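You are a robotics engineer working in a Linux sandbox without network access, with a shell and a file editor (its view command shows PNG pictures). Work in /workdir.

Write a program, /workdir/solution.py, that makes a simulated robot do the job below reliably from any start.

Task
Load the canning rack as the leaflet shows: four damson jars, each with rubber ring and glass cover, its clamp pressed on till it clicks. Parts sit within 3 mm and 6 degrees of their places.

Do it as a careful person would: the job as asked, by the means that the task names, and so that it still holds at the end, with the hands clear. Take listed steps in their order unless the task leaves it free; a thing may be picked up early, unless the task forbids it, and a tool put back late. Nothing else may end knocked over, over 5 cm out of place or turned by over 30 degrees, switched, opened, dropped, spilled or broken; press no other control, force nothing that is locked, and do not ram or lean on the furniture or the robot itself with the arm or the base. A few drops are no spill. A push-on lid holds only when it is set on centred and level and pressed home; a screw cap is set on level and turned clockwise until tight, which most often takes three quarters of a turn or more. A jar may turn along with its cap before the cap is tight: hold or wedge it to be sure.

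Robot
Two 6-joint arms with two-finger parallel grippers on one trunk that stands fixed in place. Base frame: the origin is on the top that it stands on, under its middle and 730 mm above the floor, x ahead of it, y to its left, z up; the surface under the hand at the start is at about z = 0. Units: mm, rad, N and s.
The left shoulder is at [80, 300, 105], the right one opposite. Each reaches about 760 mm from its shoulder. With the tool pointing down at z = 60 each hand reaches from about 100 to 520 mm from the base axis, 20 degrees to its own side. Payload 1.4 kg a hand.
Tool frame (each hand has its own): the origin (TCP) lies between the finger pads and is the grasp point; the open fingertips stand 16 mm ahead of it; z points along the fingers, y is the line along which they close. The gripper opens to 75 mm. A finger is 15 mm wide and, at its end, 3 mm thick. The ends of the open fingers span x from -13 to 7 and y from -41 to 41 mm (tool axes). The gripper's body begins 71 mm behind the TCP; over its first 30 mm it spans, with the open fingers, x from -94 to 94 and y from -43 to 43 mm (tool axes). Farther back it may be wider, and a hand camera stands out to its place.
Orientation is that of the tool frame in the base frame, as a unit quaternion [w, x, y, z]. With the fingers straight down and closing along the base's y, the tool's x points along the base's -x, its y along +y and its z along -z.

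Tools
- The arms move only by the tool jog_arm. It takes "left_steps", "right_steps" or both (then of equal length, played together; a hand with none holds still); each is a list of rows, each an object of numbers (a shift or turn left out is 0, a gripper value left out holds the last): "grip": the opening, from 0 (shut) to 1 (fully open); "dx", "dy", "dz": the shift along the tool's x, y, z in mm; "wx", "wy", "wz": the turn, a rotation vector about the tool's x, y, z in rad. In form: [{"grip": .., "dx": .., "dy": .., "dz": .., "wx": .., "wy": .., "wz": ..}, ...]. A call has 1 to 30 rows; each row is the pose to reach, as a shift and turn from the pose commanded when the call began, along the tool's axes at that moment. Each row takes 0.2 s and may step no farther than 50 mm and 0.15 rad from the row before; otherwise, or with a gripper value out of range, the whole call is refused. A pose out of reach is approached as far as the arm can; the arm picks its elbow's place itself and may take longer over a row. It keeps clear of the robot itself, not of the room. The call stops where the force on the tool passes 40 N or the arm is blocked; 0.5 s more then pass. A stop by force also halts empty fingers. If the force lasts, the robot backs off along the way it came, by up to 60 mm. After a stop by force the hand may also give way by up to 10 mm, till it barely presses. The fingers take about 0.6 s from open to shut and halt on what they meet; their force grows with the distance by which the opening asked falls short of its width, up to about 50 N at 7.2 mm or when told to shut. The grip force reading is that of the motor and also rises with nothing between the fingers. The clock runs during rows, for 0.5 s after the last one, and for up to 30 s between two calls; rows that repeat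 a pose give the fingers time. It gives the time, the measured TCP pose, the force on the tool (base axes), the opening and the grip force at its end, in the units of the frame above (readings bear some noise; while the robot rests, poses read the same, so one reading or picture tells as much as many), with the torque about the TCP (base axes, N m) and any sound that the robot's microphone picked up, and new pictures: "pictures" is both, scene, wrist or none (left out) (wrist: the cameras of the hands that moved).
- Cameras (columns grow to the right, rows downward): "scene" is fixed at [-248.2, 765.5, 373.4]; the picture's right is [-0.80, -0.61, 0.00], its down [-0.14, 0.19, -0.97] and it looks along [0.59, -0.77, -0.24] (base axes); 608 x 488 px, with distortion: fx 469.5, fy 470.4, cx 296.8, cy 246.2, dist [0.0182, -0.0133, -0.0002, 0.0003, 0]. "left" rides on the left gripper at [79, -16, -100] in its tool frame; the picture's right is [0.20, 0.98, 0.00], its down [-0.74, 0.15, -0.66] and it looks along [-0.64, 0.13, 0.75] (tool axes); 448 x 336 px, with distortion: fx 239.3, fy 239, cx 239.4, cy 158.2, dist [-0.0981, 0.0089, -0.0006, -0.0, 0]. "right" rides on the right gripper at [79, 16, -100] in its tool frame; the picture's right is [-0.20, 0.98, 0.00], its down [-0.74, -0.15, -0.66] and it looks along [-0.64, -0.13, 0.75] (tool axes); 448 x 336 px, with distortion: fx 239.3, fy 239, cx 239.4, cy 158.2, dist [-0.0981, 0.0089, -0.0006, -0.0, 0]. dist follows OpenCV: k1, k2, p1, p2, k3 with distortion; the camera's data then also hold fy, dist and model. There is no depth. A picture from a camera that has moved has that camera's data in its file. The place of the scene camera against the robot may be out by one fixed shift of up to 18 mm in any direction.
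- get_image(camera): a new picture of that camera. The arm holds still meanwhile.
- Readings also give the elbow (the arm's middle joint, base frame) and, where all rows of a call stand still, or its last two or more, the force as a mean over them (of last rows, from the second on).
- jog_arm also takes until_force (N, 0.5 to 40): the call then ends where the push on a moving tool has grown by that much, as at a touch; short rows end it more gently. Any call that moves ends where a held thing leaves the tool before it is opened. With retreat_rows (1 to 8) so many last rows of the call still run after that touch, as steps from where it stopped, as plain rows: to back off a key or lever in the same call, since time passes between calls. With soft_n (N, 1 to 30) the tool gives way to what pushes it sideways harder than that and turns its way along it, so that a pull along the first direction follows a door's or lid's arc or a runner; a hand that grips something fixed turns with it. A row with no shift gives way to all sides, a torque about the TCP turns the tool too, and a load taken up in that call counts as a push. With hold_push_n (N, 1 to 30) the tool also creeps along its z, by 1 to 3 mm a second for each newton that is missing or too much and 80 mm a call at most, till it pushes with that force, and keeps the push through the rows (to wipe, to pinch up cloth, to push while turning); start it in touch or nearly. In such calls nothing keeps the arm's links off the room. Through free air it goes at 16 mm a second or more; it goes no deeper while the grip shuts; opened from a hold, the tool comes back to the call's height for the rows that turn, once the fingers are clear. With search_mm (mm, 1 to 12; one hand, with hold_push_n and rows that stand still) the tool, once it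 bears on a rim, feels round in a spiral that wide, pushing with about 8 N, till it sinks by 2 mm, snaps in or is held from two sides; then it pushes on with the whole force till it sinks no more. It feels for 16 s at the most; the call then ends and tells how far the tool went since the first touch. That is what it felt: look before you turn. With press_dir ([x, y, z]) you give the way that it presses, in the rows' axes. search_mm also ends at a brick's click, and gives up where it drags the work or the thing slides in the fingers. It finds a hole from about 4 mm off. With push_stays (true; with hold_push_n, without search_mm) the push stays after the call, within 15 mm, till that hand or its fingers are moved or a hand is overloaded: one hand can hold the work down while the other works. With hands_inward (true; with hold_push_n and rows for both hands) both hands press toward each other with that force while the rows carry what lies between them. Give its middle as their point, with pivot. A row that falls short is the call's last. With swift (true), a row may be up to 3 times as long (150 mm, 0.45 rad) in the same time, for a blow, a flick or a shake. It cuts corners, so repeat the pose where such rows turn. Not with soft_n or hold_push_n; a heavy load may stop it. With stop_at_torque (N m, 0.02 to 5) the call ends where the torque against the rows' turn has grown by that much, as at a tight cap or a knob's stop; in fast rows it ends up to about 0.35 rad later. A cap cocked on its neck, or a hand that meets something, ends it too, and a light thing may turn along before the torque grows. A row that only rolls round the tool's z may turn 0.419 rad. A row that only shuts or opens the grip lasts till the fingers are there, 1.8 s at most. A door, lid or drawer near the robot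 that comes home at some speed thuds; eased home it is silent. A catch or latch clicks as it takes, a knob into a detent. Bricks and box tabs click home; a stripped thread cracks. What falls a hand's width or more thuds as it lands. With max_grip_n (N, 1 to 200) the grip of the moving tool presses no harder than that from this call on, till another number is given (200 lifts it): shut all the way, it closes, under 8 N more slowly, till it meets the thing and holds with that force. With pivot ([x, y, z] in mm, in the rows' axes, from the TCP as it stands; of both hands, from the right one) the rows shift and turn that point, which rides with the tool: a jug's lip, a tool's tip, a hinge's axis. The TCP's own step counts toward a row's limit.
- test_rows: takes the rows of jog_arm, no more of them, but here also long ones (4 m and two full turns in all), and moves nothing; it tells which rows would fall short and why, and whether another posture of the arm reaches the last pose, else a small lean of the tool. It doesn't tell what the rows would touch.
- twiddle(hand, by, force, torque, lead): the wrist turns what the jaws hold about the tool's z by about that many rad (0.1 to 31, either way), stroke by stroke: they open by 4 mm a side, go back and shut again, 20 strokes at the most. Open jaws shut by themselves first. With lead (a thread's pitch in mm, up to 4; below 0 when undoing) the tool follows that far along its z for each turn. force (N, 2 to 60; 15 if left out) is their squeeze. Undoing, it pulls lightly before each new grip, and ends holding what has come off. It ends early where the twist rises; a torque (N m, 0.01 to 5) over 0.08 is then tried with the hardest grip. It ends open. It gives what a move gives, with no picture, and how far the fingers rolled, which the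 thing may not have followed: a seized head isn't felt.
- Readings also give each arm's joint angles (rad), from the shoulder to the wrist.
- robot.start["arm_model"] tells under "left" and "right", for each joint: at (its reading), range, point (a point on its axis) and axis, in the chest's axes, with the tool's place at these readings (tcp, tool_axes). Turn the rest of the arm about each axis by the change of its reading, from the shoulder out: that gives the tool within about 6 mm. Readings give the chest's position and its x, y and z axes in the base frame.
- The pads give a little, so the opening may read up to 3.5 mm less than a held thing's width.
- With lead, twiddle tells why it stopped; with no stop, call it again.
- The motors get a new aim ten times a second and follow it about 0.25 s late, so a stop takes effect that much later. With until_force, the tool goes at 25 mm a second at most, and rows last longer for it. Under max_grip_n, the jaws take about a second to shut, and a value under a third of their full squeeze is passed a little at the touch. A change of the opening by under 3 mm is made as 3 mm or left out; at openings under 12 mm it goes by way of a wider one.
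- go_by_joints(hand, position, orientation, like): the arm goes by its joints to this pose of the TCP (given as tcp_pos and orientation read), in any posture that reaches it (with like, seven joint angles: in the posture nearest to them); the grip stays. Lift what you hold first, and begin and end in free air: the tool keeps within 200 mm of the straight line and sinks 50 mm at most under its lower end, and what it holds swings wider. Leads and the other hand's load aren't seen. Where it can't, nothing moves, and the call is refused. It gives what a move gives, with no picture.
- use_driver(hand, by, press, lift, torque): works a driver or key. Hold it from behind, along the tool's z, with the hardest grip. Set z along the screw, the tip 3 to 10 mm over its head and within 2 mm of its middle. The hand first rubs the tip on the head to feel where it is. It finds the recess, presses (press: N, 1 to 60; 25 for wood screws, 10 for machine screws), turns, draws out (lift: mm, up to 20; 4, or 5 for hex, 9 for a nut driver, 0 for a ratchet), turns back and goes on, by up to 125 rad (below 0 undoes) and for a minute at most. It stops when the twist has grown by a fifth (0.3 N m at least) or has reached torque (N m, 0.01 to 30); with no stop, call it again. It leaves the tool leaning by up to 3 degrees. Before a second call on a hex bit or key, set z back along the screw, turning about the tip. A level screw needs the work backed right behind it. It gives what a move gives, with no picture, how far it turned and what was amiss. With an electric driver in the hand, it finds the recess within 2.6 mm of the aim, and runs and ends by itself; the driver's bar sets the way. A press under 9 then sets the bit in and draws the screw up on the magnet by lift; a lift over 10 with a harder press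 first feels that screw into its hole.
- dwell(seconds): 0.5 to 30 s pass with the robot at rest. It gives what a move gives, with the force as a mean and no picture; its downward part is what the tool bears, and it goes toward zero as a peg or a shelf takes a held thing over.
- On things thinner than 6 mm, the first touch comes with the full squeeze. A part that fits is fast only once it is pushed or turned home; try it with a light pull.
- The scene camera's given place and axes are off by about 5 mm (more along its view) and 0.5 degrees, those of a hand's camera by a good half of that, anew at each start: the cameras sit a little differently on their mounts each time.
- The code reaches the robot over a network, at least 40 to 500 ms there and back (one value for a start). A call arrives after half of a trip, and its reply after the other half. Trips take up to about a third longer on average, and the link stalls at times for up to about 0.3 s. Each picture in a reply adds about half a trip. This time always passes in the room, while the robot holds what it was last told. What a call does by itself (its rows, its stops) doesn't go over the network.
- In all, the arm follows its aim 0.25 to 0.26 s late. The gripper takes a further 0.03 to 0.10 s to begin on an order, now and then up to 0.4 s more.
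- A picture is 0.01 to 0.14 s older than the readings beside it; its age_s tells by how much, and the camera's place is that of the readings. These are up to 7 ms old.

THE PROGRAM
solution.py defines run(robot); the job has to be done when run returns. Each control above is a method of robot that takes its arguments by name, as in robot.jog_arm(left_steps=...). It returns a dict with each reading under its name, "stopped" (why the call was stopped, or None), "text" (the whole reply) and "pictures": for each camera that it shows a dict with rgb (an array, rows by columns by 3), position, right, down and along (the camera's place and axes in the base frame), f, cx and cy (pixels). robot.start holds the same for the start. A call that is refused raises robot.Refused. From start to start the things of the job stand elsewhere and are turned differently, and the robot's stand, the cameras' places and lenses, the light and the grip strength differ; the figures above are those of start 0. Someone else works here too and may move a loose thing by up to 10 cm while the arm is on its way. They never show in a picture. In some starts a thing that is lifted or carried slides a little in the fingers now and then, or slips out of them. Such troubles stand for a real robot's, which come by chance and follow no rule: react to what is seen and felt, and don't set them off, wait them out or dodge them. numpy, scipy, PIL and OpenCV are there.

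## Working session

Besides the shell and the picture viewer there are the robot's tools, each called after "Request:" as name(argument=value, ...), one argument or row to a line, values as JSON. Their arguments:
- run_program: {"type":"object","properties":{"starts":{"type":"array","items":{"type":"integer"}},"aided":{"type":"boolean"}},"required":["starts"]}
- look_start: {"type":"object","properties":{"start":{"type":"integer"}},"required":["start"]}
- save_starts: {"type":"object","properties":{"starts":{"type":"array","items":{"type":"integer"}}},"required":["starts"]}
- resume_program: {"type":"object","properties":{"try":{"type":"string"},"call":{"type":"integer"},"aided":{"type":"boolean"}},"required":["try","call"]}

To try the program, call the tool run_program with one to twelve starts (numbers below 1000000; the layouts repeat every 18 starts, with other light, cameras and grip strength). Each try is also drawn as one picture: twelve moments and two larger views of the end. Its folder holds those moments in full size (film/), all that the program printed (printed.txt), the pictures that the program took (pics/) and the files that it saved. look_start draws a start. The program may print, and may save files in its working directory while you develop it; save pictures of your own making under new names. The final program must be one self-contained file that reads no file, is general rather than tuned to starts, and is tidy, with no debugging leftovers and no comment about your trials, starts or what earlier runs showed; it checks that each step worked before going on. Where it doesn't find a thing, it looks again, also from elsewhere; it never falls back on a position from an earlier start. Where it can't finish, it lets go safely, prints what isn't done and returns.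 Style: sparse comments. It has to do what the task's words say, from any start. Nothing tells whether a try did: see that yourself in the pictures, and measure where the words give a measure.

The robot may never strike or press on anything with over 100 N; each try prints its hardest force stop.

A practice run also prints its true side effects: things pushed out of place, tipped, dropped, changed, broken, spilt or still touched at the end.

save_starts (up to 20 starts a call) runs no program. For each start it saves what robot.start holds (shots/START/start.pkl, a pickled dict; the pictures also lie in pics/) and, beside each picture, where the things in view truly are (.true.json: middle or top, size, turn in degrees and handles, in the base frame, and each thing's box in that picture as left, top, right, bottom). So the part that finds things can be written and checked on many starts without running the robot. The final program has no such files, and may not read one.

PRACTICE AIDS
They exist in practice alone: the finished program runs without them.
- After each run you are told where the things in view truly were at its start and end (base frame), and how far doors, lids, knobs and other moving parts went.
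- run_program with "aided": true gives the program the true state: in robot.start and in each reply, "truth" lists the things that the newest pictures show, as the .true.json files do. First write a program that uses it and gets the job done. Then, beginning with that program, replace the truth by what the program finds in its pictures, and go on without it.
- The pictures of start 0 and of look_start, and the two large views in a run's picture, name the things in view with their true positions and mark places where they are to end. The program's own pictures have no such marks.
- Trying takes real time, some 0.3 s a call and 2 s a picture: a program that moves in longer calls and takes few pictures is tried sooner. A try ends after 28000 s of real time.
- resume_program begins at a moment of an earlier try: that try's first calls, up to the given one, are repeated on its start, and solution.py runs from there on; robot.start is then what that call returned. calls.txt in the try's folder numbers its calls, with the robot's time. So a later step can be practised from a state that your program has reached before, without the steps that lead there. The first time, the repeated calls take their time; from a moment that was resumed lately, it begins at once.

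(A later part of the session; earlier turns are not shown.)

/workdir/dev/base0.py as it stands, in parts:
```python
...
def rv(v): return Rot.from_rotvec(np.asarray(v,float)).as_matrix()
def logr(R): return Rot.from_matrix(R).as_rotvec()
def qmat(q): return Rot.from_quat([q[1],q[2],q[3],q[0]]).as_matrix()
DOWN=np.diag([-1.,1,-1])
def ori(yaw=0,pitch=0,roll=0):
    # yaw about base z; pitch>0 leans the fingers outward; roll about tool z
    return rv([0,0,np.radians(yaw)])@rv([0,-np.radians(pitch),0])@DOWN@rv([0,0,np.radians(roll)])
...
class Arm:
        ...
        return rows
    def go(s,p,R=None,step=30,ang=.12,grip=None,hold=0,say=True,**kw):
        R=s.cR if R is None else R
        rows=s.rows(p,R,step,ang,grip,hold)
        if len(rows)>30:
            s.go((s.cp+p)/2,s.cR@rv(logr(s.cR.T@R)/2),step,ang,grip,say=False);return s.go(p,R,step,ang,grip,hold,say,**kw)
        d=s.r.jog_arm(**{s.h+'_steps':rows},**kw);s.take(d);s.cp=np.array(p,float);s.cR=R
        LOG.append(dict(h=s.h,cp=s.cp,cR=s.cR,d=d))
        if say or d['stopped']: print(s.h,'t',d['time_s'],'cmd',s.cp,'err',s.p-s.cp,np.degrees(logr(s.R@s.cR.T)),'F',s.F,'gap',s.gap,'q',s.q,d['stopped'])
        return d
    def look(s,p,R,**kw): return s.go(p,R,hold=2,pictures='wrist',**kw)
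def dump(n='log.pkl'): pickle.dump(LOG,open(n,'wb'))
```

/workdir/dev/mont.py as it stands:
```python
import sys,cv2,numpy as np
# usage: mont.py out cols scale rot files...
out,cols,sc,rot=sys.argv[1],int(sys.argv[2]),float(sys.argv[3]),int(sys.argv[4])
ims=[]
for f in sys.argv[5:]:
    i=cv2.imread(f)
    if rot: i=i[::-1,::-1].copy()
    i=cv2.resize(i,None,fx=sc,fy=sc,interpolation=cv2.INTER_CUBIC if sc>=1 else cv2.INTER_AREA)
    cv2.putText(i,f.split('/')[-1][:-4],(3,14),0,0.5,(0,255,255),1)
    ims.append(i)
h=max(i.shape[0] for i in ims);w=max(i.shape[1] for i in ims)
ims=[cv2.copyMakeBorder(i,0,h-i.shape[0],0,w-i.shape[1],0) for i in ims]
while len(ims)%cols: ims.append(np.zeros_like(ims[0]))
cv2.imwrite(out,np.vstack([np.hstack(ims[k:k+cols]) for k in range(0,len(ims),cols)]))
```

View /workdir/v/a.png

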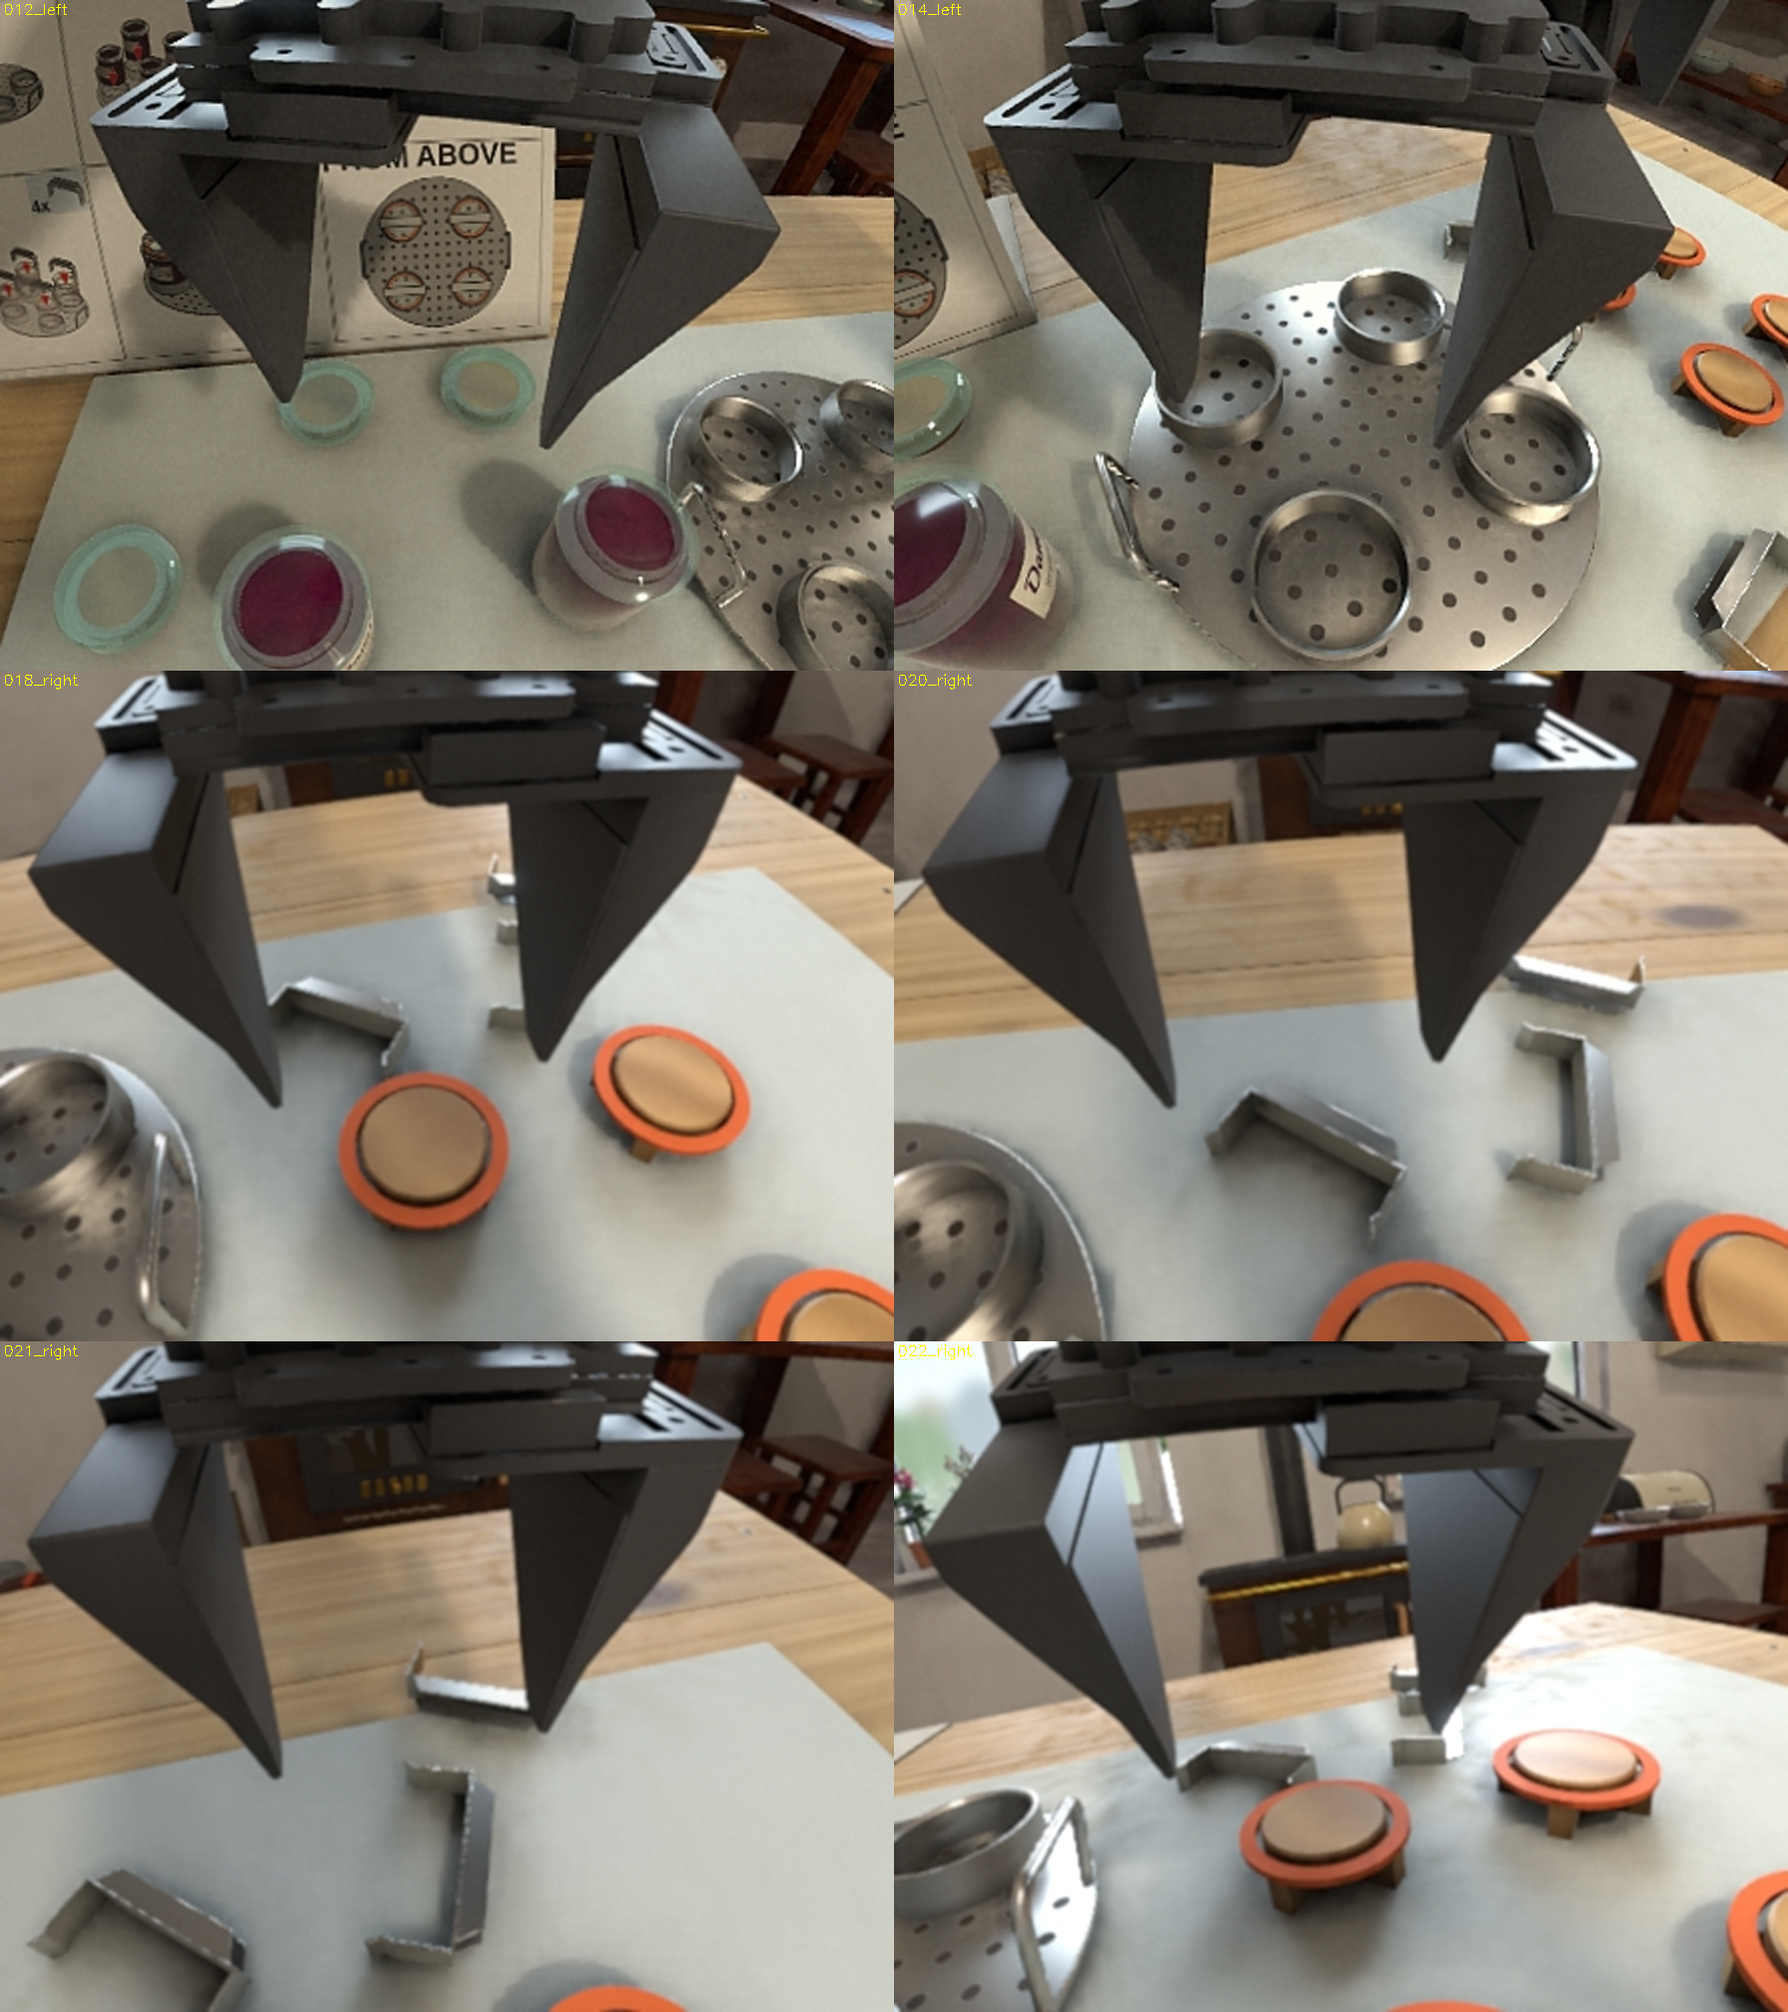

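```bash
cd /workdir
python3 - <<'EOF'
import pickle,numpy as np,sys
sys.path.insert(0,'dev')
from base0 import *
d=pickle.load(open('shots/1/start.pkl','rb'))
def fk(m,q):
    R=np.eye(3);t=np.zeros(3);pts=[];ax=[]
    for i in range(7):
        a=np.array(m['axis'][i]);p=np.array(m['point'][i])
        pts.append(R@p+t);ax.append(R@a)
        if np.linalg.norm(a)<.5: continue
        r=rv(a/np.linalg.norm(a)*(q[i]-m['at'][i]));t=R@(p-r@p)+t;R=R@r
    return R@m['tcp']+t+[0,0,105],R@np.array(m['tool_axes']).T,np.array(pts)+[0,0,105],np.array(ax)
for h in ('left','right'):
    print(*fk(d['arm_model'][h],[0,0,0,np.pi/2,np.pi/2,np.pi/2,0]),sep='\n')
L=pickle.load(open('runs/003_start1/log.pkl','rb'))
for e in L:
    h=e['h'];p,R,_,_=fk(d['arm_model'][h],e['d'][h+'_joint angles'])
    print(h,p-e['d'][h+'_tcp_pos'],np.degrees(logr(R@qmat(e['d'][h+'_orientation']).T)))
print(L[8]['d']['text'][:1500])
EOF
```

```text
[281.014 299.979 188.759]
[[-1. -0.  0.]
 [ 0.  1.  0.]
 [-0.  0. -1.]]
[[ 60.    300.     64.1  ]
 [ 80.001 300.006 105.   ]
 [ 80.001 300.006 105.   ]
 [ 79.954 299.947 369.072]
 [324.969 299.942 429.045]
 [364.511 299.945 355.078]
 [324.921 299.997 319.741]]
[[ 0.  0. -1.]
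 [ 0.  1.  0.]
 [ 0.  0.  0.]
 [ 0.  1.  0.]
 [ 0.  1.  0.]
 [ 1. -0.  0.]
 [-0. -0.  1.]]
[ 281.053 -299.96   188.768]
[[-1. -0.  0.]
 [-0.  1. -0.]
 [-0. -0. -1.]]
[[  60.    -300.      64.1  ]
 [  80.001 -299.978  105.   ]
 [  80.001 -299.978  105.   ]
 [  79.951 -299.988  369.028]
 [ 324.963 -299.925  429.004]
 [ 364.526 -299.974  355.097]
 [ 325.001 -299.935  319.7  ]]
[[ 0.  0.  1.]
 [-0.  1.  0.]
 [ 0.  0.  0.]
 [-0.  1.  0.]
 [-0.  1.  0.]
 [-1. -0. -0.]
 [ 0. -0. -1.]]
left [-0.175 -0.314 -0.351] [-0.042  0.079 -0.088]
left [-0.149 -0.153  0.276] [ 0.067 -0.074 -0.061]
left [-0.19  -0.262 -0.591] [ 0.006  0.098 -0.059]
left [-0.128  0.359 -0.076] [0.008 0.002 0.067]
left [ 0.129 -0.171  0.094] [-0.015 -0.04   0.071]
left [0.26  0.336 0.343] [-0.04  -0.031 -0.016]
left [-0.195 -0.405 -0.008] [-0.079  0.057  0.026]
left [-0.051 -0.05   0.245] [ 0.002 -0.015 -0.102]
left [-0.424 -0.136 -0.335] [ 0.071  0.091 -0.022]
left [-0.018 -0.442 -0.23 ] [-0.056 -0.017 -0.048]
left [ 0.153 -0.106 -0.4  ] [ 0.008 -0.048 -0.014]
left [-0.326  0.108  0.014] [ 0.013  0.147 -0.012]
right [ 0.02  -0.009 -0.108] [ 0.127  0.029 -0.006]
right [ 0.242 -0.051  0.221] [ 0.048 -0.031 -0.002]
right [-0.062 -0.238  0.408] [ 0.036  0.077 -0.001]
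right [-0.023  0.17   0.434] [-0.09  -0.045 -0.052]
right [-0.222 -0.051 -0.135] [ 0.005  0.002 -0.039]
time_s: 18.5
left_tcp_pos: [348.9, 203.8, 159.1]
left_orientation: [0.002, 0.165, 0.986, 0.001]
left_force: [-3.2, 1.3, -2.6]
left_mean force: [-3.31, 1.01, -2.42]
left_wrist_torque: [0.02, -0.02, 0.02]
left_finger_gap: 74.9
left_finger_force: 0.0
left_joint angles: [0.325, 0.304, 0.0, 1.339, 1.497, 1.574, -0.007]
left_elbow: [154.0, 268.0, 357.0]
right_tcp_pos: [398.3, -294.3, 125.7]
right_orientation: [-0.003, 0.002, 1.0, 0.006]
right_force: [-0.2, -0.3, 0.0]
right_mean force: [-0.3, -0.24, -0.21]
right_wrist_torque: [-0.02, 0.04, 0.0]
right_finger_gap: 74.9
right_finger_force: 0.1
right_joint angles: [0.009, 0.44, 0.0, 1.286, 1.421, 1.559, 0.014]
right_elbow: [192.0, -299.2, 343.9]
left joints allow a turn about the tool's z of: [2.094, -2.094]
chest position: [0.0, -0.1, 105.0]
chest axes: [[1.0, 0.0, 0.0], [0.0, 1.0, 0.0], [0.0, 0.0, 1.0]]
```

```bash
cd /workdir; cat >> dev/base0.py <<'EOF'
def Rx(a): c,s=np.cos(a),np.sin(a); return np.array([[1,0,0],[0,c,-s],[0,s,c]])
def Ry(a): c,s=np.cos(a),np.sin(a); return np.array([[c,0,s],[0,1,0],[-s,0,c]])
def Rz(a): c,s=np.cos(a),np.sin(a); return np.array([[c,-s,0],[s,c,0],[0,0,1]])
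SG={'left':1,'right':-1}
def toa(h,q):
    s=SG[h];return np.array([-s*q[0],q[1],q[3]-np.pi/2,q[4]-np.pi/2,s*(q[5]-np.pi/2),s*q[6]])
def fk(h,a):
    R1=Rz(a[0]);p=np.array([60,300*SG[h],105.])+R1@[20,0,0]
    p=p+R1@Ry(a[1])@[0,0,264];p=p+R1@Ry(a[1]+a[2])@[245,0,60]
    R=R1@Ry(a[1]+a[2]+a[3]);p=p+R@[0,0,-74]
    R=R@Rx(a[4])@Rz(a[5]);return p+R@[-44,0,-166.3],R@DOWN
LO=np.array([-2.5,-1.5,-1.5,-3.05,-1.5,-2.03]);HI=np.array([2.5,2.0,1.45,-.06,1.5,2.03])
def ik(h,p,R):
    M=R@DOWN;w=p-M@[-44,0,-166.3]-[60,300*SG[h],105]
    a1=np.arctan2(w[1],w[0]);N=Rz(-a1)@M
    b=np.arctan2(N[0,2],N[2,2]);a5=-np.arcsin(N[1,2]);a6=np.arctan2(N[1,0],N[1,1])
    x=np.hypot(w[0],w[1])-20+74*np.sin(b);z=w[2]+74*np.cos(b)
    L1,L2=264,np.hypot(245,60);D=np.hypot(x,z)
    if D>L1+L2-2 or D<30: return None
    a2=np.arctan2(x,z)-np.arccos((L1*L1+D*D-L2*L2)/(2*L1*D))
    a23=np.arctan2(60,245)-np.arctan2(z-L1*np.cos(a2),x-L1*np.sin(a2))
    return np.array([a1,a2,a23-a2,b-a23,a5,a6])
def ok(h,p,R):
    a=ik(h,np.array(p,float),R);return a is not None and (a>LO).all() and (a<HI).all()
EOF
cat > dev/e2.py <<'EOF'
def run(robot):
    rng=np.random.default_rng(1)
    A={h:Arm(robot,h) for h in ('left','right')}
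    T=robot.start['truth'];rings=[t['centre'] for t in T if 'ring' in t['name']]
    C=np.array([max(r[0] for r in rings)-15,max(r[1] for r in rings)+190,15.]);print(C)
    for h,a in A.items():
        a.cp=np.array([400,300.*SG[h],130]);a.cR=DOWN.copy()
        base=np.array([60,300*SG[h]]);az=np.degrees(np.arctan2(*(C[:2]-base)[::-1]))
        a.go([350,300*SG[h],165],ori(0,10))
        n=0
        while n<16:
            R=ori(az+rng.uniform(-10,10),rng.uniform(-5,35))@rv([rng.uniform(-.2,.2),0,0])@rv([0,0,rng.uniform(-1.5,1.5)*(n%2)])
            cam=R@[79,-16*SG[h],-100];dirn=R@[-.35,.07*SG[h],.93]
            if dirn[2]>-.55: continue
            z=rng.uniform(110,190)
            tt=(z+cam[2]-15)/-dirn[2];p=C-dirn*tt-cam+np.r_[rng.uniform(-25,25,2),0]
            if abs(p[1]+300*SG[h])<200: continue
            if not all(ok(h,a.cp+(p-a.cp)*u,a.cR@rv(logr(a.cR.T@R)*u)) for u in np.linspace(.1,1,10)): continue
            a.look(p,R,say=False);n+=1
            print(h,np.degrees(toa(h,a.q)-ik(h,a.cp,a.cR)),np.degrees(toa(h,a.q)))
        a.go([350,330*SG[h],200],ori(0,25))
    dump()
EOF
cat dev/base0.py dev/e2.py > solution.py; python3 - <<'EOF'
import sys;sys.path.insert(0,'dev')
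from base0 import *
L=pickle.load(open('runs/003_start1/log.pkl','rb'))
for e in L:
    h=e['h'];a=toa(h,e['d'][h+'_joint angles']);p,R=fk(h,a)
    print(h,p-e['d'][h+'_tcp_pos'],np.abs(ik(h,p,R)-a).max(),np.degrees(a-ik(h,e['cp'],e['cR'])))
EOF
```

```text
left [-0.181 -0.294 -0.426] 3.885780586188048e-16 [ 0.27   0.842 -1.15   2.064 -0.891 -0.159]
left [-0.123 -0.135  0.2  ] 6.106226635438361e-16 [ 0.257  0.601 -0.89   1.186 -0.319 -0.44 ]
left [-0.165 -0.266 -0.683] 4.440892098500626e-16 [ 0.173 -0.469  0.83   1.275 -0.667 -0.571]
left [-0.117  0.398 -0.15 ] 1.1102230246251565e-16 [-0.084 -0.868  1.312  0.175  0.722  0.749]
left [ 0.141 -0.174 -0.004] 3.3306690738754696e-16 [ 0.382 -0.885  0.974  1.256 -1.06  -0.684]
left [0.272 0.356 0.258] 1.1102230246251565e-16 [ 0.172  1.243 -1.448  1.282  0.413  0.401]
left [-0.198 -0.364 -0.087] 1.1102230246251565e-16 [-0.193 -1.19   1.198 -0.559  0.627  0.695]
left [-0.059 -0.029  0.165] 2.7755575615628914e-16 [ 0.36   0.118  0.82  -2.339 -1.4   -1.677]
left [-0.451 -0.105 -0.404] 1.6653345369377348e-16 [ 0.527 -0.785  1.325 -0.631  0.184  0.451]
left [-0.05  -0.385 -0.303] 6.661338147750939e-16 [ 3.239 -8.293 12.731 -5.504 -0.103 -0.122]
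left [ 0.119 -0.049 -0.472] 4.440892098500626e-16 [ 2.911 -7.52   9.651 -3.541 -0.103  0.091]
left [-0.344  0.134 -0.051] 5.828670879282072e-16 [ 3.665 -3.539  4.724 -1.677  0.298  0.694]
right [-0.046 -0.061 -0.19 ] 8.326672684688674e-17 [-0.328  0.818  1.806 -1.111  0.619  0.443]
right [ 0.2   -0.101  0.145] 2.7755575615628914e-16 [-0.272  1.087 -0.4    0.597  0.504  0.501]
right [-0.114 -0.303  0.319] 5.551115123125783e-17 [-0.284 -1.434  1.914 -1.373  0.389 -0.663]
right [-0.093  0.115  0.344] 4.996003610813204e-16 [ 0.148 -1.374  1.343 -1.034  0.275 -0.549]
right [-0.207 -0.082 -0.218] 2.220446049250313e-16 [-0.438  0.404 -0.659  1.244  0.917  0.688]
```

Request:
run_program(
  starts=[1,19],
  aided=true,
)

```text
start 1: the program ran to its end; ended at 90 s after 36 calls; force stops 0; side effects: none; picture: runs/004_start1/film.png
truly, at the start (base frame, mm): damson jar middle [117.0, -19.0, 35.0], turned -143.0 degrees; rubber sealing ring middle [242.0, -240.0, 27.0], turned -90.0 degrees; damson jar middle [132.0, 151.0, 40.0], turned -158.0 degrees; rubber sealing ring middle [242.0, -335.0, 27.0], turned -90.0 degrees; glass jar cover middle [342.0, 345.0, 29.0], turned -90.0 degrees; damson jar middle [327.0, 118.0, 47.0], turned 1.0 degrees; rubber sealing ring middle [342.0, -240.0, 27.0], turned -90.0 degrees; glass jar cover middle [442.0, 245.0, 29.0], turned -90.0 degrees; damson jar middle [316.0, 252.0, 47.0], turned -25.0 degrees; rubber sealing ring middle [342.0, -335.0, 27.0], turned -90.0 degrees; glass jar cover middle [442.0, 145.0, 29.0], turned -90.0 degrees; spring clamp middle [171.0, -145.0, 19.0], turned 96.0 degrees; spring clamp middle [494.0, -350.0, 19.0], turned -119.0 degrees; spring clamp middle [421.0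, -310.0, 19.0], turned -23.0 degrees; spring clamp middle [411.0, -218.0, 19.0], turned 53.0 degrees; canning leaflet middle [599.0, 290.0, 133.0], turned -90.0 degrees
truly, at the end (base frame, mm): damson jar middle [117.0, -19.0, 35.0], turned -143.0 degrees; rubber sealing ring middle [242.0, -240.0, 27.0], turned -90.0 degrees; glass jar cover middle [242.0, 345.0, 29.0], turned -90.0 degrees; damson jar middle [132.0, 151.0, 40.0], turned -158.0 degrees; rubber sealing ring middle [242.0, -335.0, 27.0], turned -90.0 degrees; glass jar cover middle [342.0, 345.0, 29.0], turned -90.0 degrees; damson jar middle [327.0, 118.0, 47.0], turned 1.0 degrees; rubber sealing ring middle [342.0, -240.0, 27.0], turned -90.0 degrees; glass jar cover middle [442.0, 245.0, 29.0], turned -90.0 degrees; damson jar middle [316.0, 252.0, 47.0], turned -25.0 degrees; rubber sealing ring middle [342.0, -335.0, 27.0], turned -90.0 degrees; glass jar cover middle [442.0, 145.0, 29.0], turned -90.0 degrees; spring clamp middle [171.0, -145.0, 19.0], turned 96.0 degrees; spring clamp middle [494.0, -350.0, 19.0], turned -119.0 degrees; spring clamp middle [421.0, -310.0, 19.0], turned -23.0 degrees; spring clamp middle [411.0, -218.0, 19.0], turned 53.0 degrees
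 -6.692   4.011]
left [-0.194 -1.221  4.107 -3.442 -1.443  0.5  ] [-38.904  36.727 -33.392 -20.099   6.715   4.584]
left [-0.921  1.875  0.688 -1.165  0.43   0.317] [-22.002  18.621  -3.483 -37.402 -10.416  50.306]
left [-0.174 -1.394  4.003 -3.506 -1.049  1.867] [-27.101  31.283 -26.975 -22.907 -10.473  -3.209]
left [-0.271  0.123  2.061 -1.34  -0.939  1.689] [-28.304   7.219  -2.796 -30.412  -5.89  -13.006]
left t 45.2 cmd [350. 330. 200.] err [  6.5  -7.1 -12.8] [-0.834 -0.431 -1.007] F [3.  0.6 1.4] gap 74.9 q [-0.096 -0.119  0.     1.707  1.114  1.51  -0.098] None
right t 46.5 cmd [ 350. -300.  165.] err [-2.4  5.7 -3.6] [ 0.695  1.739 -0.054] F [2.  0.3 2.5] gap 74.9 q [0.012 0.103 0.    1.557 1.337 1.56  0.016] None
right [ 0.249 -0.538  0.505  0.275 -0.323 -1.434] [ 34.893  38.388 -37.001 -25.771   5.718  -3.896]
right [ 0.431  1.956 -1.574  0.822  1.041 -1.7  ] [ 51.222   9.511   1.215 -41.299 -14.393   7.678]
right [ 0.779  1.37   1.219 -1.797 -0.571 -0.578] [ 35.81    6.875  -1.421 -36.085   9.786  -1.776]
right [ 0.038 -0.546  0.743 -1.334  1.002 -1.494] [ 45.206  14.209  -9.786 -32.59   -3.621  18.908]
right [ 0.537 -0.661  1.012  0.67   1.027  0.02 ] [ 41.081  24.58  -14.885 -38.205  -3.793   0.917]
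right [ 0.712  1.662 -1.068  0.822  0.714 -0.382] [ 39.878  11.918   1.272 -44.908  -4.71  -54.316]
right [ 0.144 -0.576  0.477 -1.     0.993 -1.462] [ 45.493  27.674 -34.48  -15.515  -5.111 -12.777]
right [ 0.727 -0.8   -0.859  0.267 -0.215 -1.737] [ 43.487  28.476 -18.38  -35.684   0.676  51.623]
right [ 0.585 -0.835  0.771 -1.326 -0.364 -0.13 ] [ 35.81   36.612 -30.813 -29.209   8.583   2.521]
right [ 0.166  2.114 -1.347  0.922  1.146 -1.503] [ 48.701  24.122  -7.781 -45.481 -13.877  11.574]
right [ 0.469  0.236 -1.788 -0.079 -0.377 -0.123] [ 45.092  46.811 -49.377 -21.073  -3.621   2.807]
right [ 0.715  1.872 -1.093  0.732 -0.631 -0.181] [ 33.117  21.199  -1.879 -49.778   8.182 -35.581]
right [-0.102 -0.397 -0.082 -0.795  1.215 -1.494] [ 38.789  39.878 -37.517 -24.626   2.681   7.391]
right [ 0.018  2.243 -1.702  1.217  1.068 -1.431] [ 43.487  24.293  -9.614 -44.106  -3.679  25.096]
right [ 0.357 -1.171  2.113 -2.141 -0.197 -0.023] [ 32.372  46.009 -54.706 -11.276  13.109  15.183]
right [ 0.48   2.084 -1.414  0.843  1.025 -0.03 ] [ 29.622  24.924 -19.985 -30.298  10.875 -63.885]
right t 89.5 cmd [ 350. -330.  200.] err [ 6.   8.7 -2.9] [ 2.163 -0.207 -2.339] F [ 1.5 -1.   2.1] gap 74.9 q [-0.098 -0.112  0.     1.658  1.155  1.513 -0.037] None

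start 19: the program ran to its end; ended at 93 s after 36 calls; force stops 0; side effects: none; picture: runs/004_start19/film.png
truly, at the start (base frame, mm): damson jar middle [117.0, -19.0, 35.0], turned -143.0 degrees; rubber sealing ring middle [242.0, -240.0, 27.0], turned -90.0 degrees; damson jar middle [132.0, 151.0, 40.0], turned -158.0 degrees; rubber sealing ring middle [242.0, -335.0, 27.0], turned -90.0 degrees; glass jar cover middle [342.0, 345.0, 29.0], turned -90.0 degrees; damson jar middle [327.0, 118.0, 47.0], turned 1.0 degrees; rubber sealing ring middle [342.0, -240.0, 27.0], turned -90.0 degrees; glass jar cover middle [442.0, 245.0, 29.0], turned -90.0 degrees; damson jar middle [316.0, 252.0, 47.0], turned -25.0 degrees; rubber sealing ring middle [342.0, -335.0, 27.0], turned -90.0 degrees; glass jar cover middle [442.0, 145.0, 29.0], turned -90.0 degrees; spring clamp middle [171.0, -145.0, 19.0], turned 96.0 degrees; spring clamp middle [494.0, -350.0, 19.0], turned -119.0 degrees; spring clamp middle [421.0, -310.0, 19.0], turned -23.0 degrees; spring clamp middle [411.0, -218.0, 19.0], turned 53.0 degrees; canning leaflet middle [599.0, 290.0, 133.0], turned -90.0 degrees
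truly, at the end (base frame, mm): damson jar middle [117.0, -19.0, 35.0], turned -143.0 degrees; rubber sealing ring middle [242.0, -240.0, 27.0], turned -90.0 degrees; glass jar cover middle [242.0, 345.0, 29.0], turned -90.0 degrees; damson jar middle [132.0, 151.0, 40.0], turned -158.0 degrees; rubber sealing ring middle [242.0, -335.0, 27.0], turned -90.0 degrees; glass jar cover middle [342.0, 345.0, 29.0], turned -90.0 degrees; damson jar middle [327.0, 118.0, 47.0], turned 1.0 degrees; rubber sealing ring middle [342.0, -240.0, 27.0], turned -90.0 degrees; glass jar cover middle [442.0, 245.0, 29.0], turned -90.0 degrees; damson jar middle [316.0, 252.0, 47.0], turned -25.0 degrees; rubber sealing ring middle [342.0, -335.0, 27.0], turned -90.0 degrees; glass jar cover middle [442.0, 145.0, 29.0], turned -90.0 degrees; spring clamp middle [171.0, -145.0, 19.0], turned 96.0 degrees; spring clamp middle [494.0, -350.0, 19.0], turned -119.0 degrees; spring clamp middle [421.0, -310.0, 19.0], turned -23.0 degrees; spring clamp middle [411.0, -218.0, 19.0], turned 53.0 degrees
 -6.807   3.896]
left [-0.365 -0.819  2.618 -2.525 -1.271  0.328] [-39.076  37.128 -34.881 -19.182   6.887   4.412]
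left [-0.921  1.359  1.375 -1.567  0.43   0.202] [-22.002  18.105  -2.796 -37.804 -10.416  50.191]
left [-0.174 -1.566  4.29  -3.506 -1.049  1.752] [-27.101  31.112 -26.688 -22.907 -10.473  -3.323]
left [-0.156  0.81   1.03  -1.34  -0.824  1.689] [-28.19    7.907  -3.827 -30.412  -5.775 -13.006]
left t 46.8 cmd [350. 330. 200.] err [  5.1  -7.2 -10.6] [-0.721 -0.654 -0.982] F [1.8 0.3 1.5] gap 75.0 q [-0.096 -0.126  0.     1.703  1.121  1.51  -0.096] None
right t 48.1 cmd [ 350. -300.  165.] err [-2.3  5.9 -3.1] [ 0.695  1.625 -0.054] F [1.7 0.5 1.8] gap 75.0 q [0.012 0.101 0.    1.557 1.337 1.56  0.016] None
right [ 0.249 -0.652  0.62   0.16  -0.437 -1.548] [ 34.893  38.274 -36.887 -25.886   5.603  -4.011]
right [ 0.088  1.441 -1.288  0.937  1.156 -1.299] [ 50.879   8.995   1.501 -41.184 -14.278   8.079]
right [ 0.779  1.313  1.219 -1.739 -0.629 -0.292] [ 35.81    6.818  -1.421 -36.027   9.729  -1.49 ]
right [-0.076 -0.259  0.456 -1.162  1.116 -1.38 ] [ 45.092  14.496 -10.072 -32.418  -3.507  19.022]
right [ 0.537 -0.26   0.324  0.899  1.027  0.02 ] [ 41.081  24.981 -15.573 -37.975  -3.793   0.917]
right [ 0.712  1.547 -0.838  0.421  0.599 -0.153] [ 39.878  11.803   1.501 -45.309  -4.825 -54.087]
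right [-0.028 -0.347  0.248 -1.172  1.108 -1.405] [ 45.321  27.903 -34.71  -15.687  -4.996 -12.72 ]
right [ 0.612 -0.685 -1.088  0.554 -0.387 -1.565] [ 43.373  28.591 -18.609 -35.397   0.504  51.795]
right [ 0.7   -0.721  0.771 -1.441 -0.536 -0.13 ] [ 35.924  36.727 -30.813 -29.324   8.411   2.521]
right [ 0.338  2.401 -1.977  1.208  0.745 -1.503] [ 48.873  24.408  -8.411 -45.195 -14.278  11.574]
right [ 0.584 -0.452 -0.528 -0.996 -0.377 -0.123] [ 45.206  46.123 -48.117 -21.99   -3.621   2.807]
right [ 0.773  1.872 -1.036  0.618 -0.688 -0.411] [ 33.174  21.199  -1.822 -49.893   8.124 -35.81 ]
right [ 0.128 -0.397 -0.139 -0.566  0.814 -1.666] [ 39.018  39.878 -37.574 -24.396   2.28    7.219]
right [ 0.132  2.243 -1.587  0.931  0.839 -1.717] [ 43.602  24.293  -9.499 -44.393  -3.908  24.809]
right [ 0.471 -1.457  1.712 -2.141 -0.311 -0.023] [ 32.487  45.722 -55.107 -11.276  12.994  15.183]
right [ 0.48   1.683 -0.612  0.328  0.739 -0.145] [ 29.622  24.523 -19.182 -30.813  10.588 -63.999]
right t 92.8 cmd [ 350. -330.  200.] err [ 6.4  8.6 -2.8] [ 2.001 -0.431 -2.139] F [ 1.7 -0.1  2. ] gap 75.0 q [-0.098 -0.112  0.     1.66   1.154  1.513 -0.04 ] None
```

```bash
cd /workdir; P=runs/004_start19/pics; python3 dev/mont.py v/a.png 4 1 1 $(ls $P/*left.png | sed -n '2,5p') $(ls $P/*right.png | sed -n '2,5p')
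```

```text
(no output)
```

View /workdir/v/a.png

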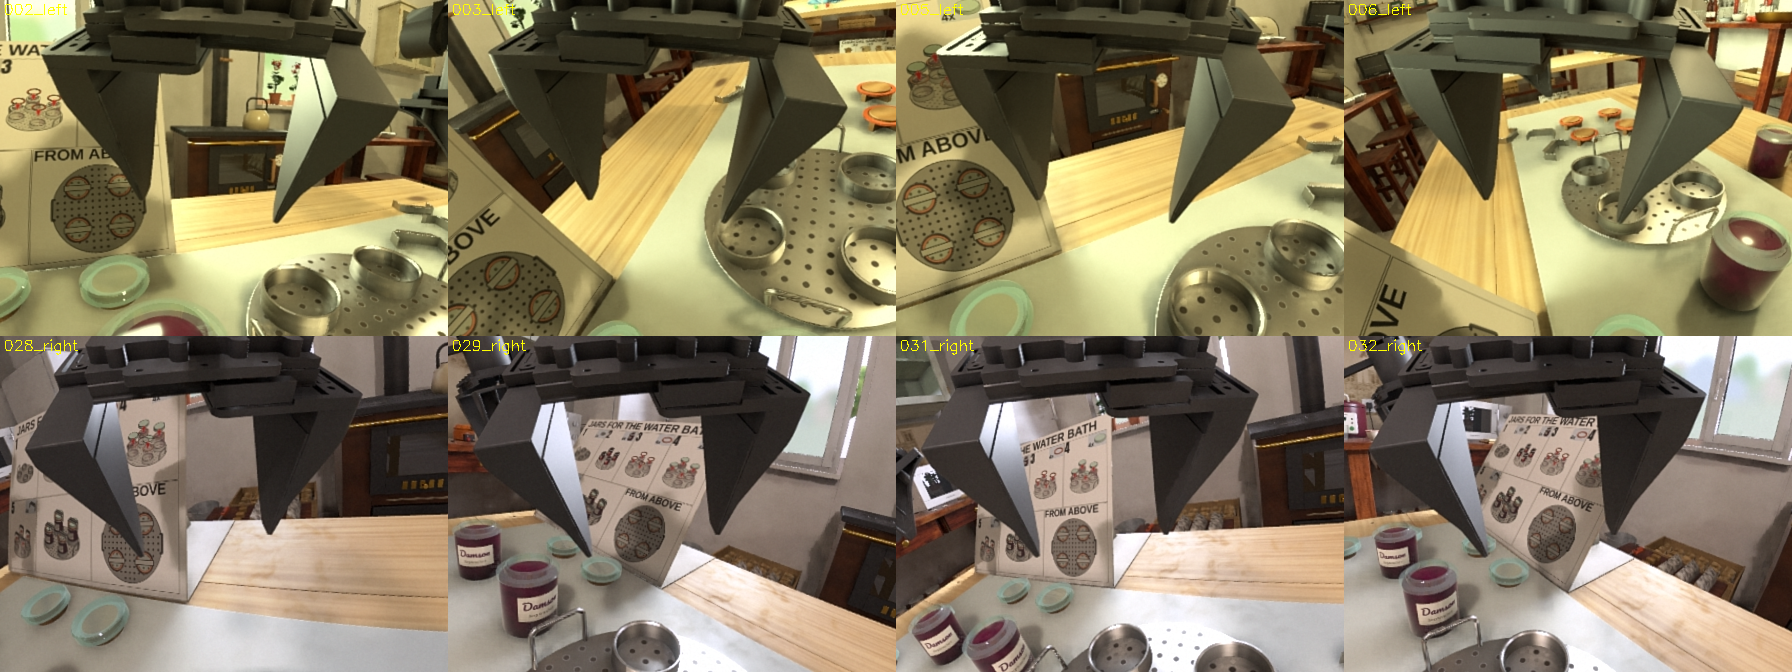

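```bash
cd /workdir; cat >> dev/base0.py <<'EOF'
class Cam:
    def __init__(s,pic):
        s.rgb=pic['rgb'];s.p=np.array(pic['position'],float)
        M=np.c_[pic['right'],pic['down'],pic['along']];u,_,vt=np.linalg.svd(M);s.R=u@vt
        s.K=np.array([[pic['f'],0,pic['cx']],[0,pic.get('fy',pic['f']),pic['cy']],[0,0,1.]]);s.dist=np.array(pic.get('dist',np.zeros(5)),float)
    def proj(s,P,p=None,R=None):
        p=s.p if p is None else p;R=s.R if R is None else R
        X=(np.asarray(P,float)-p)@R;z=np.maximum(X[...,2],1e-3);x=X[...,0]/z;y=X[...,1]/z
        r=np.minimum(x*x+y*y,3);k1,k2,p1,p2,k3=s.dist;g=1+r*(k1+r*(k2+r*k3))
        return np.stack([(x*g+2*p1*x*y+p2*(r+2*x*x))*s.K[0,0]+s.K[0,2],(y*g+p1*(r+2*y*y)+2*p2*x*y)*s.K[1,1]+s.K[1,2]],-1)
    def rays(s,uv):
        uv=np.asarray(uv,float);n=cv2.undistortPointsIter(uv.reshape(-1,1,2),s.K,s.dist,None,None,(3,20,1e-9)).reshape(-1,2)
        return (np.c_[n,np.ones(len(n))]@s.R.T).reshape(uv.shape[:-1]+(3,))
    def onz(s,uv,z):
        d=s.rays(uv);return s.p+d*((z-s.p[2])/d[...,2])[...,None]
def circle(c,r,n=48,R=np.eye(3)):
    t=np.arange(n)*2*np.pi/n;return np.asarray(c,float)+np.c_[np.cos(t),np.sin(t),0*t]@R.T*r
def poly(im,uv,col=(0,255,0),sc=1,closed=True):
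    cv2.polylines(im,[np.round(((np.clip(uv,-3000,3000)+.5)*sc-.5)*8).astype(np.int32)],closed,col,1,cv2.LINE_AA,3)
def save(f,ims,cols=4):
    ims=list(ims)
    while len(ims)%cols: ims.append(np.zeros_like(ims[0]))
    cv2.imwrite(f,np.vstack([np.hstack(ims[k:k+cols]) for k in range(0,len(ims),cols)])[...,::-1])
EOF
python3 - <<'EOF'
import sys;sys.path.insert(0,'dev')
from base0 import *
L=[e for e in pickle.load(open('runs/004_start19/log.pkl','rb')) if e['d']['pictures']]
ims=[]
for e in L[:4]+L[16:20]:
    c=Cam(e['d']['pictures'][e['h']]);im=c.rgb.copy()
    print(e['h'],e['cp'],c.p,c.R[:,2],c.proj([327,-50,15]))
    poly(im,c.proj(circle([327,-50,15],112)))
    for t in e['d']['truth']:
        if t['size'][0]<60: poly(im,c.proj(circle(t['centre'][:2]+[t['foot_top_z'][1]],29)),(255,0,255))
    ims.append(im[::-1,::-1])
save('v/a.png',ims)
EOF
```

```text
left [377.356  90.616 134.947] [257.1 119.2 169. ] [ 0.923 -0.284 -0.259] [48.437 -8.704]
left [413.182  72.976 153.051] [341.4 140.4 224.5] [ 0.543 -0.595 -0.592] [ 78.548 122.824]
left [434.029  59.852 126.276] [333.6  87.5 197.2] [ 0.788 -0.273 -0.552] [ 18.698 -17.532]
left [472.74  103.727 167.983] [483.  201.1 225.9] [-0.105 -0.832 -0.545] [151.495 151.938]
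right [453.742  -4.367 128.552] [350.9 -59.3 190.9] [ 0.792  0.428 -0.434] [ 185.842 -351.412]
right [347.437 -28.623 161.321] [248.1 -96.2 198.3] [ 0.764  0.58  -0.284] [266.028 -72.581]
right [352.873 -57.071 189.922] [ 256.5 -120.7  224.9] [ 0.776  0.535 -0.335] [202.349 -60.059]
right [367.756 -31.132 170.863] [ 286.8 -113.   222.3] [ 0.631  0.686 -0.362] [288.041 -82.994]
```

View /workdir/v/a.png

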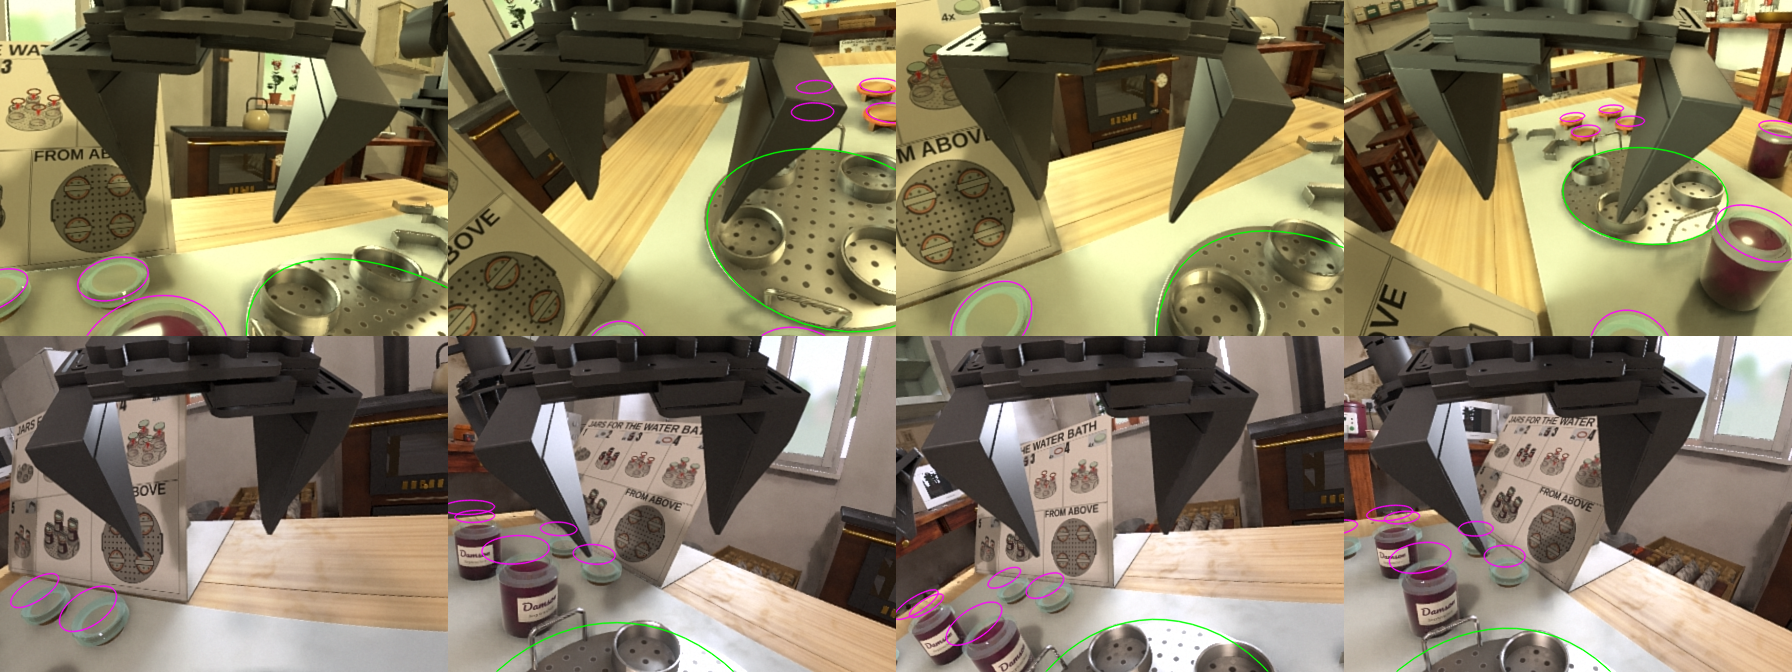

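```bash
cd /workdir; sed -i "s/'ring' in t/'rubber' in t/; /print(h,np.degrees/d; s/rng.uniform(-5,35)/rng.uniform(-10,30)/" dev/e2.py; sed -i "s/def go(s,p,R=None,step=30,ang=.12,grip=None,hold=0,say=True/def go(s,p,R=None,step=30,ang=.12,grip=None,hold=0,say=False/" dev/base0.py; cat dev/base0.py dev/e2.py > solution.py
```

```text
(no output)
```

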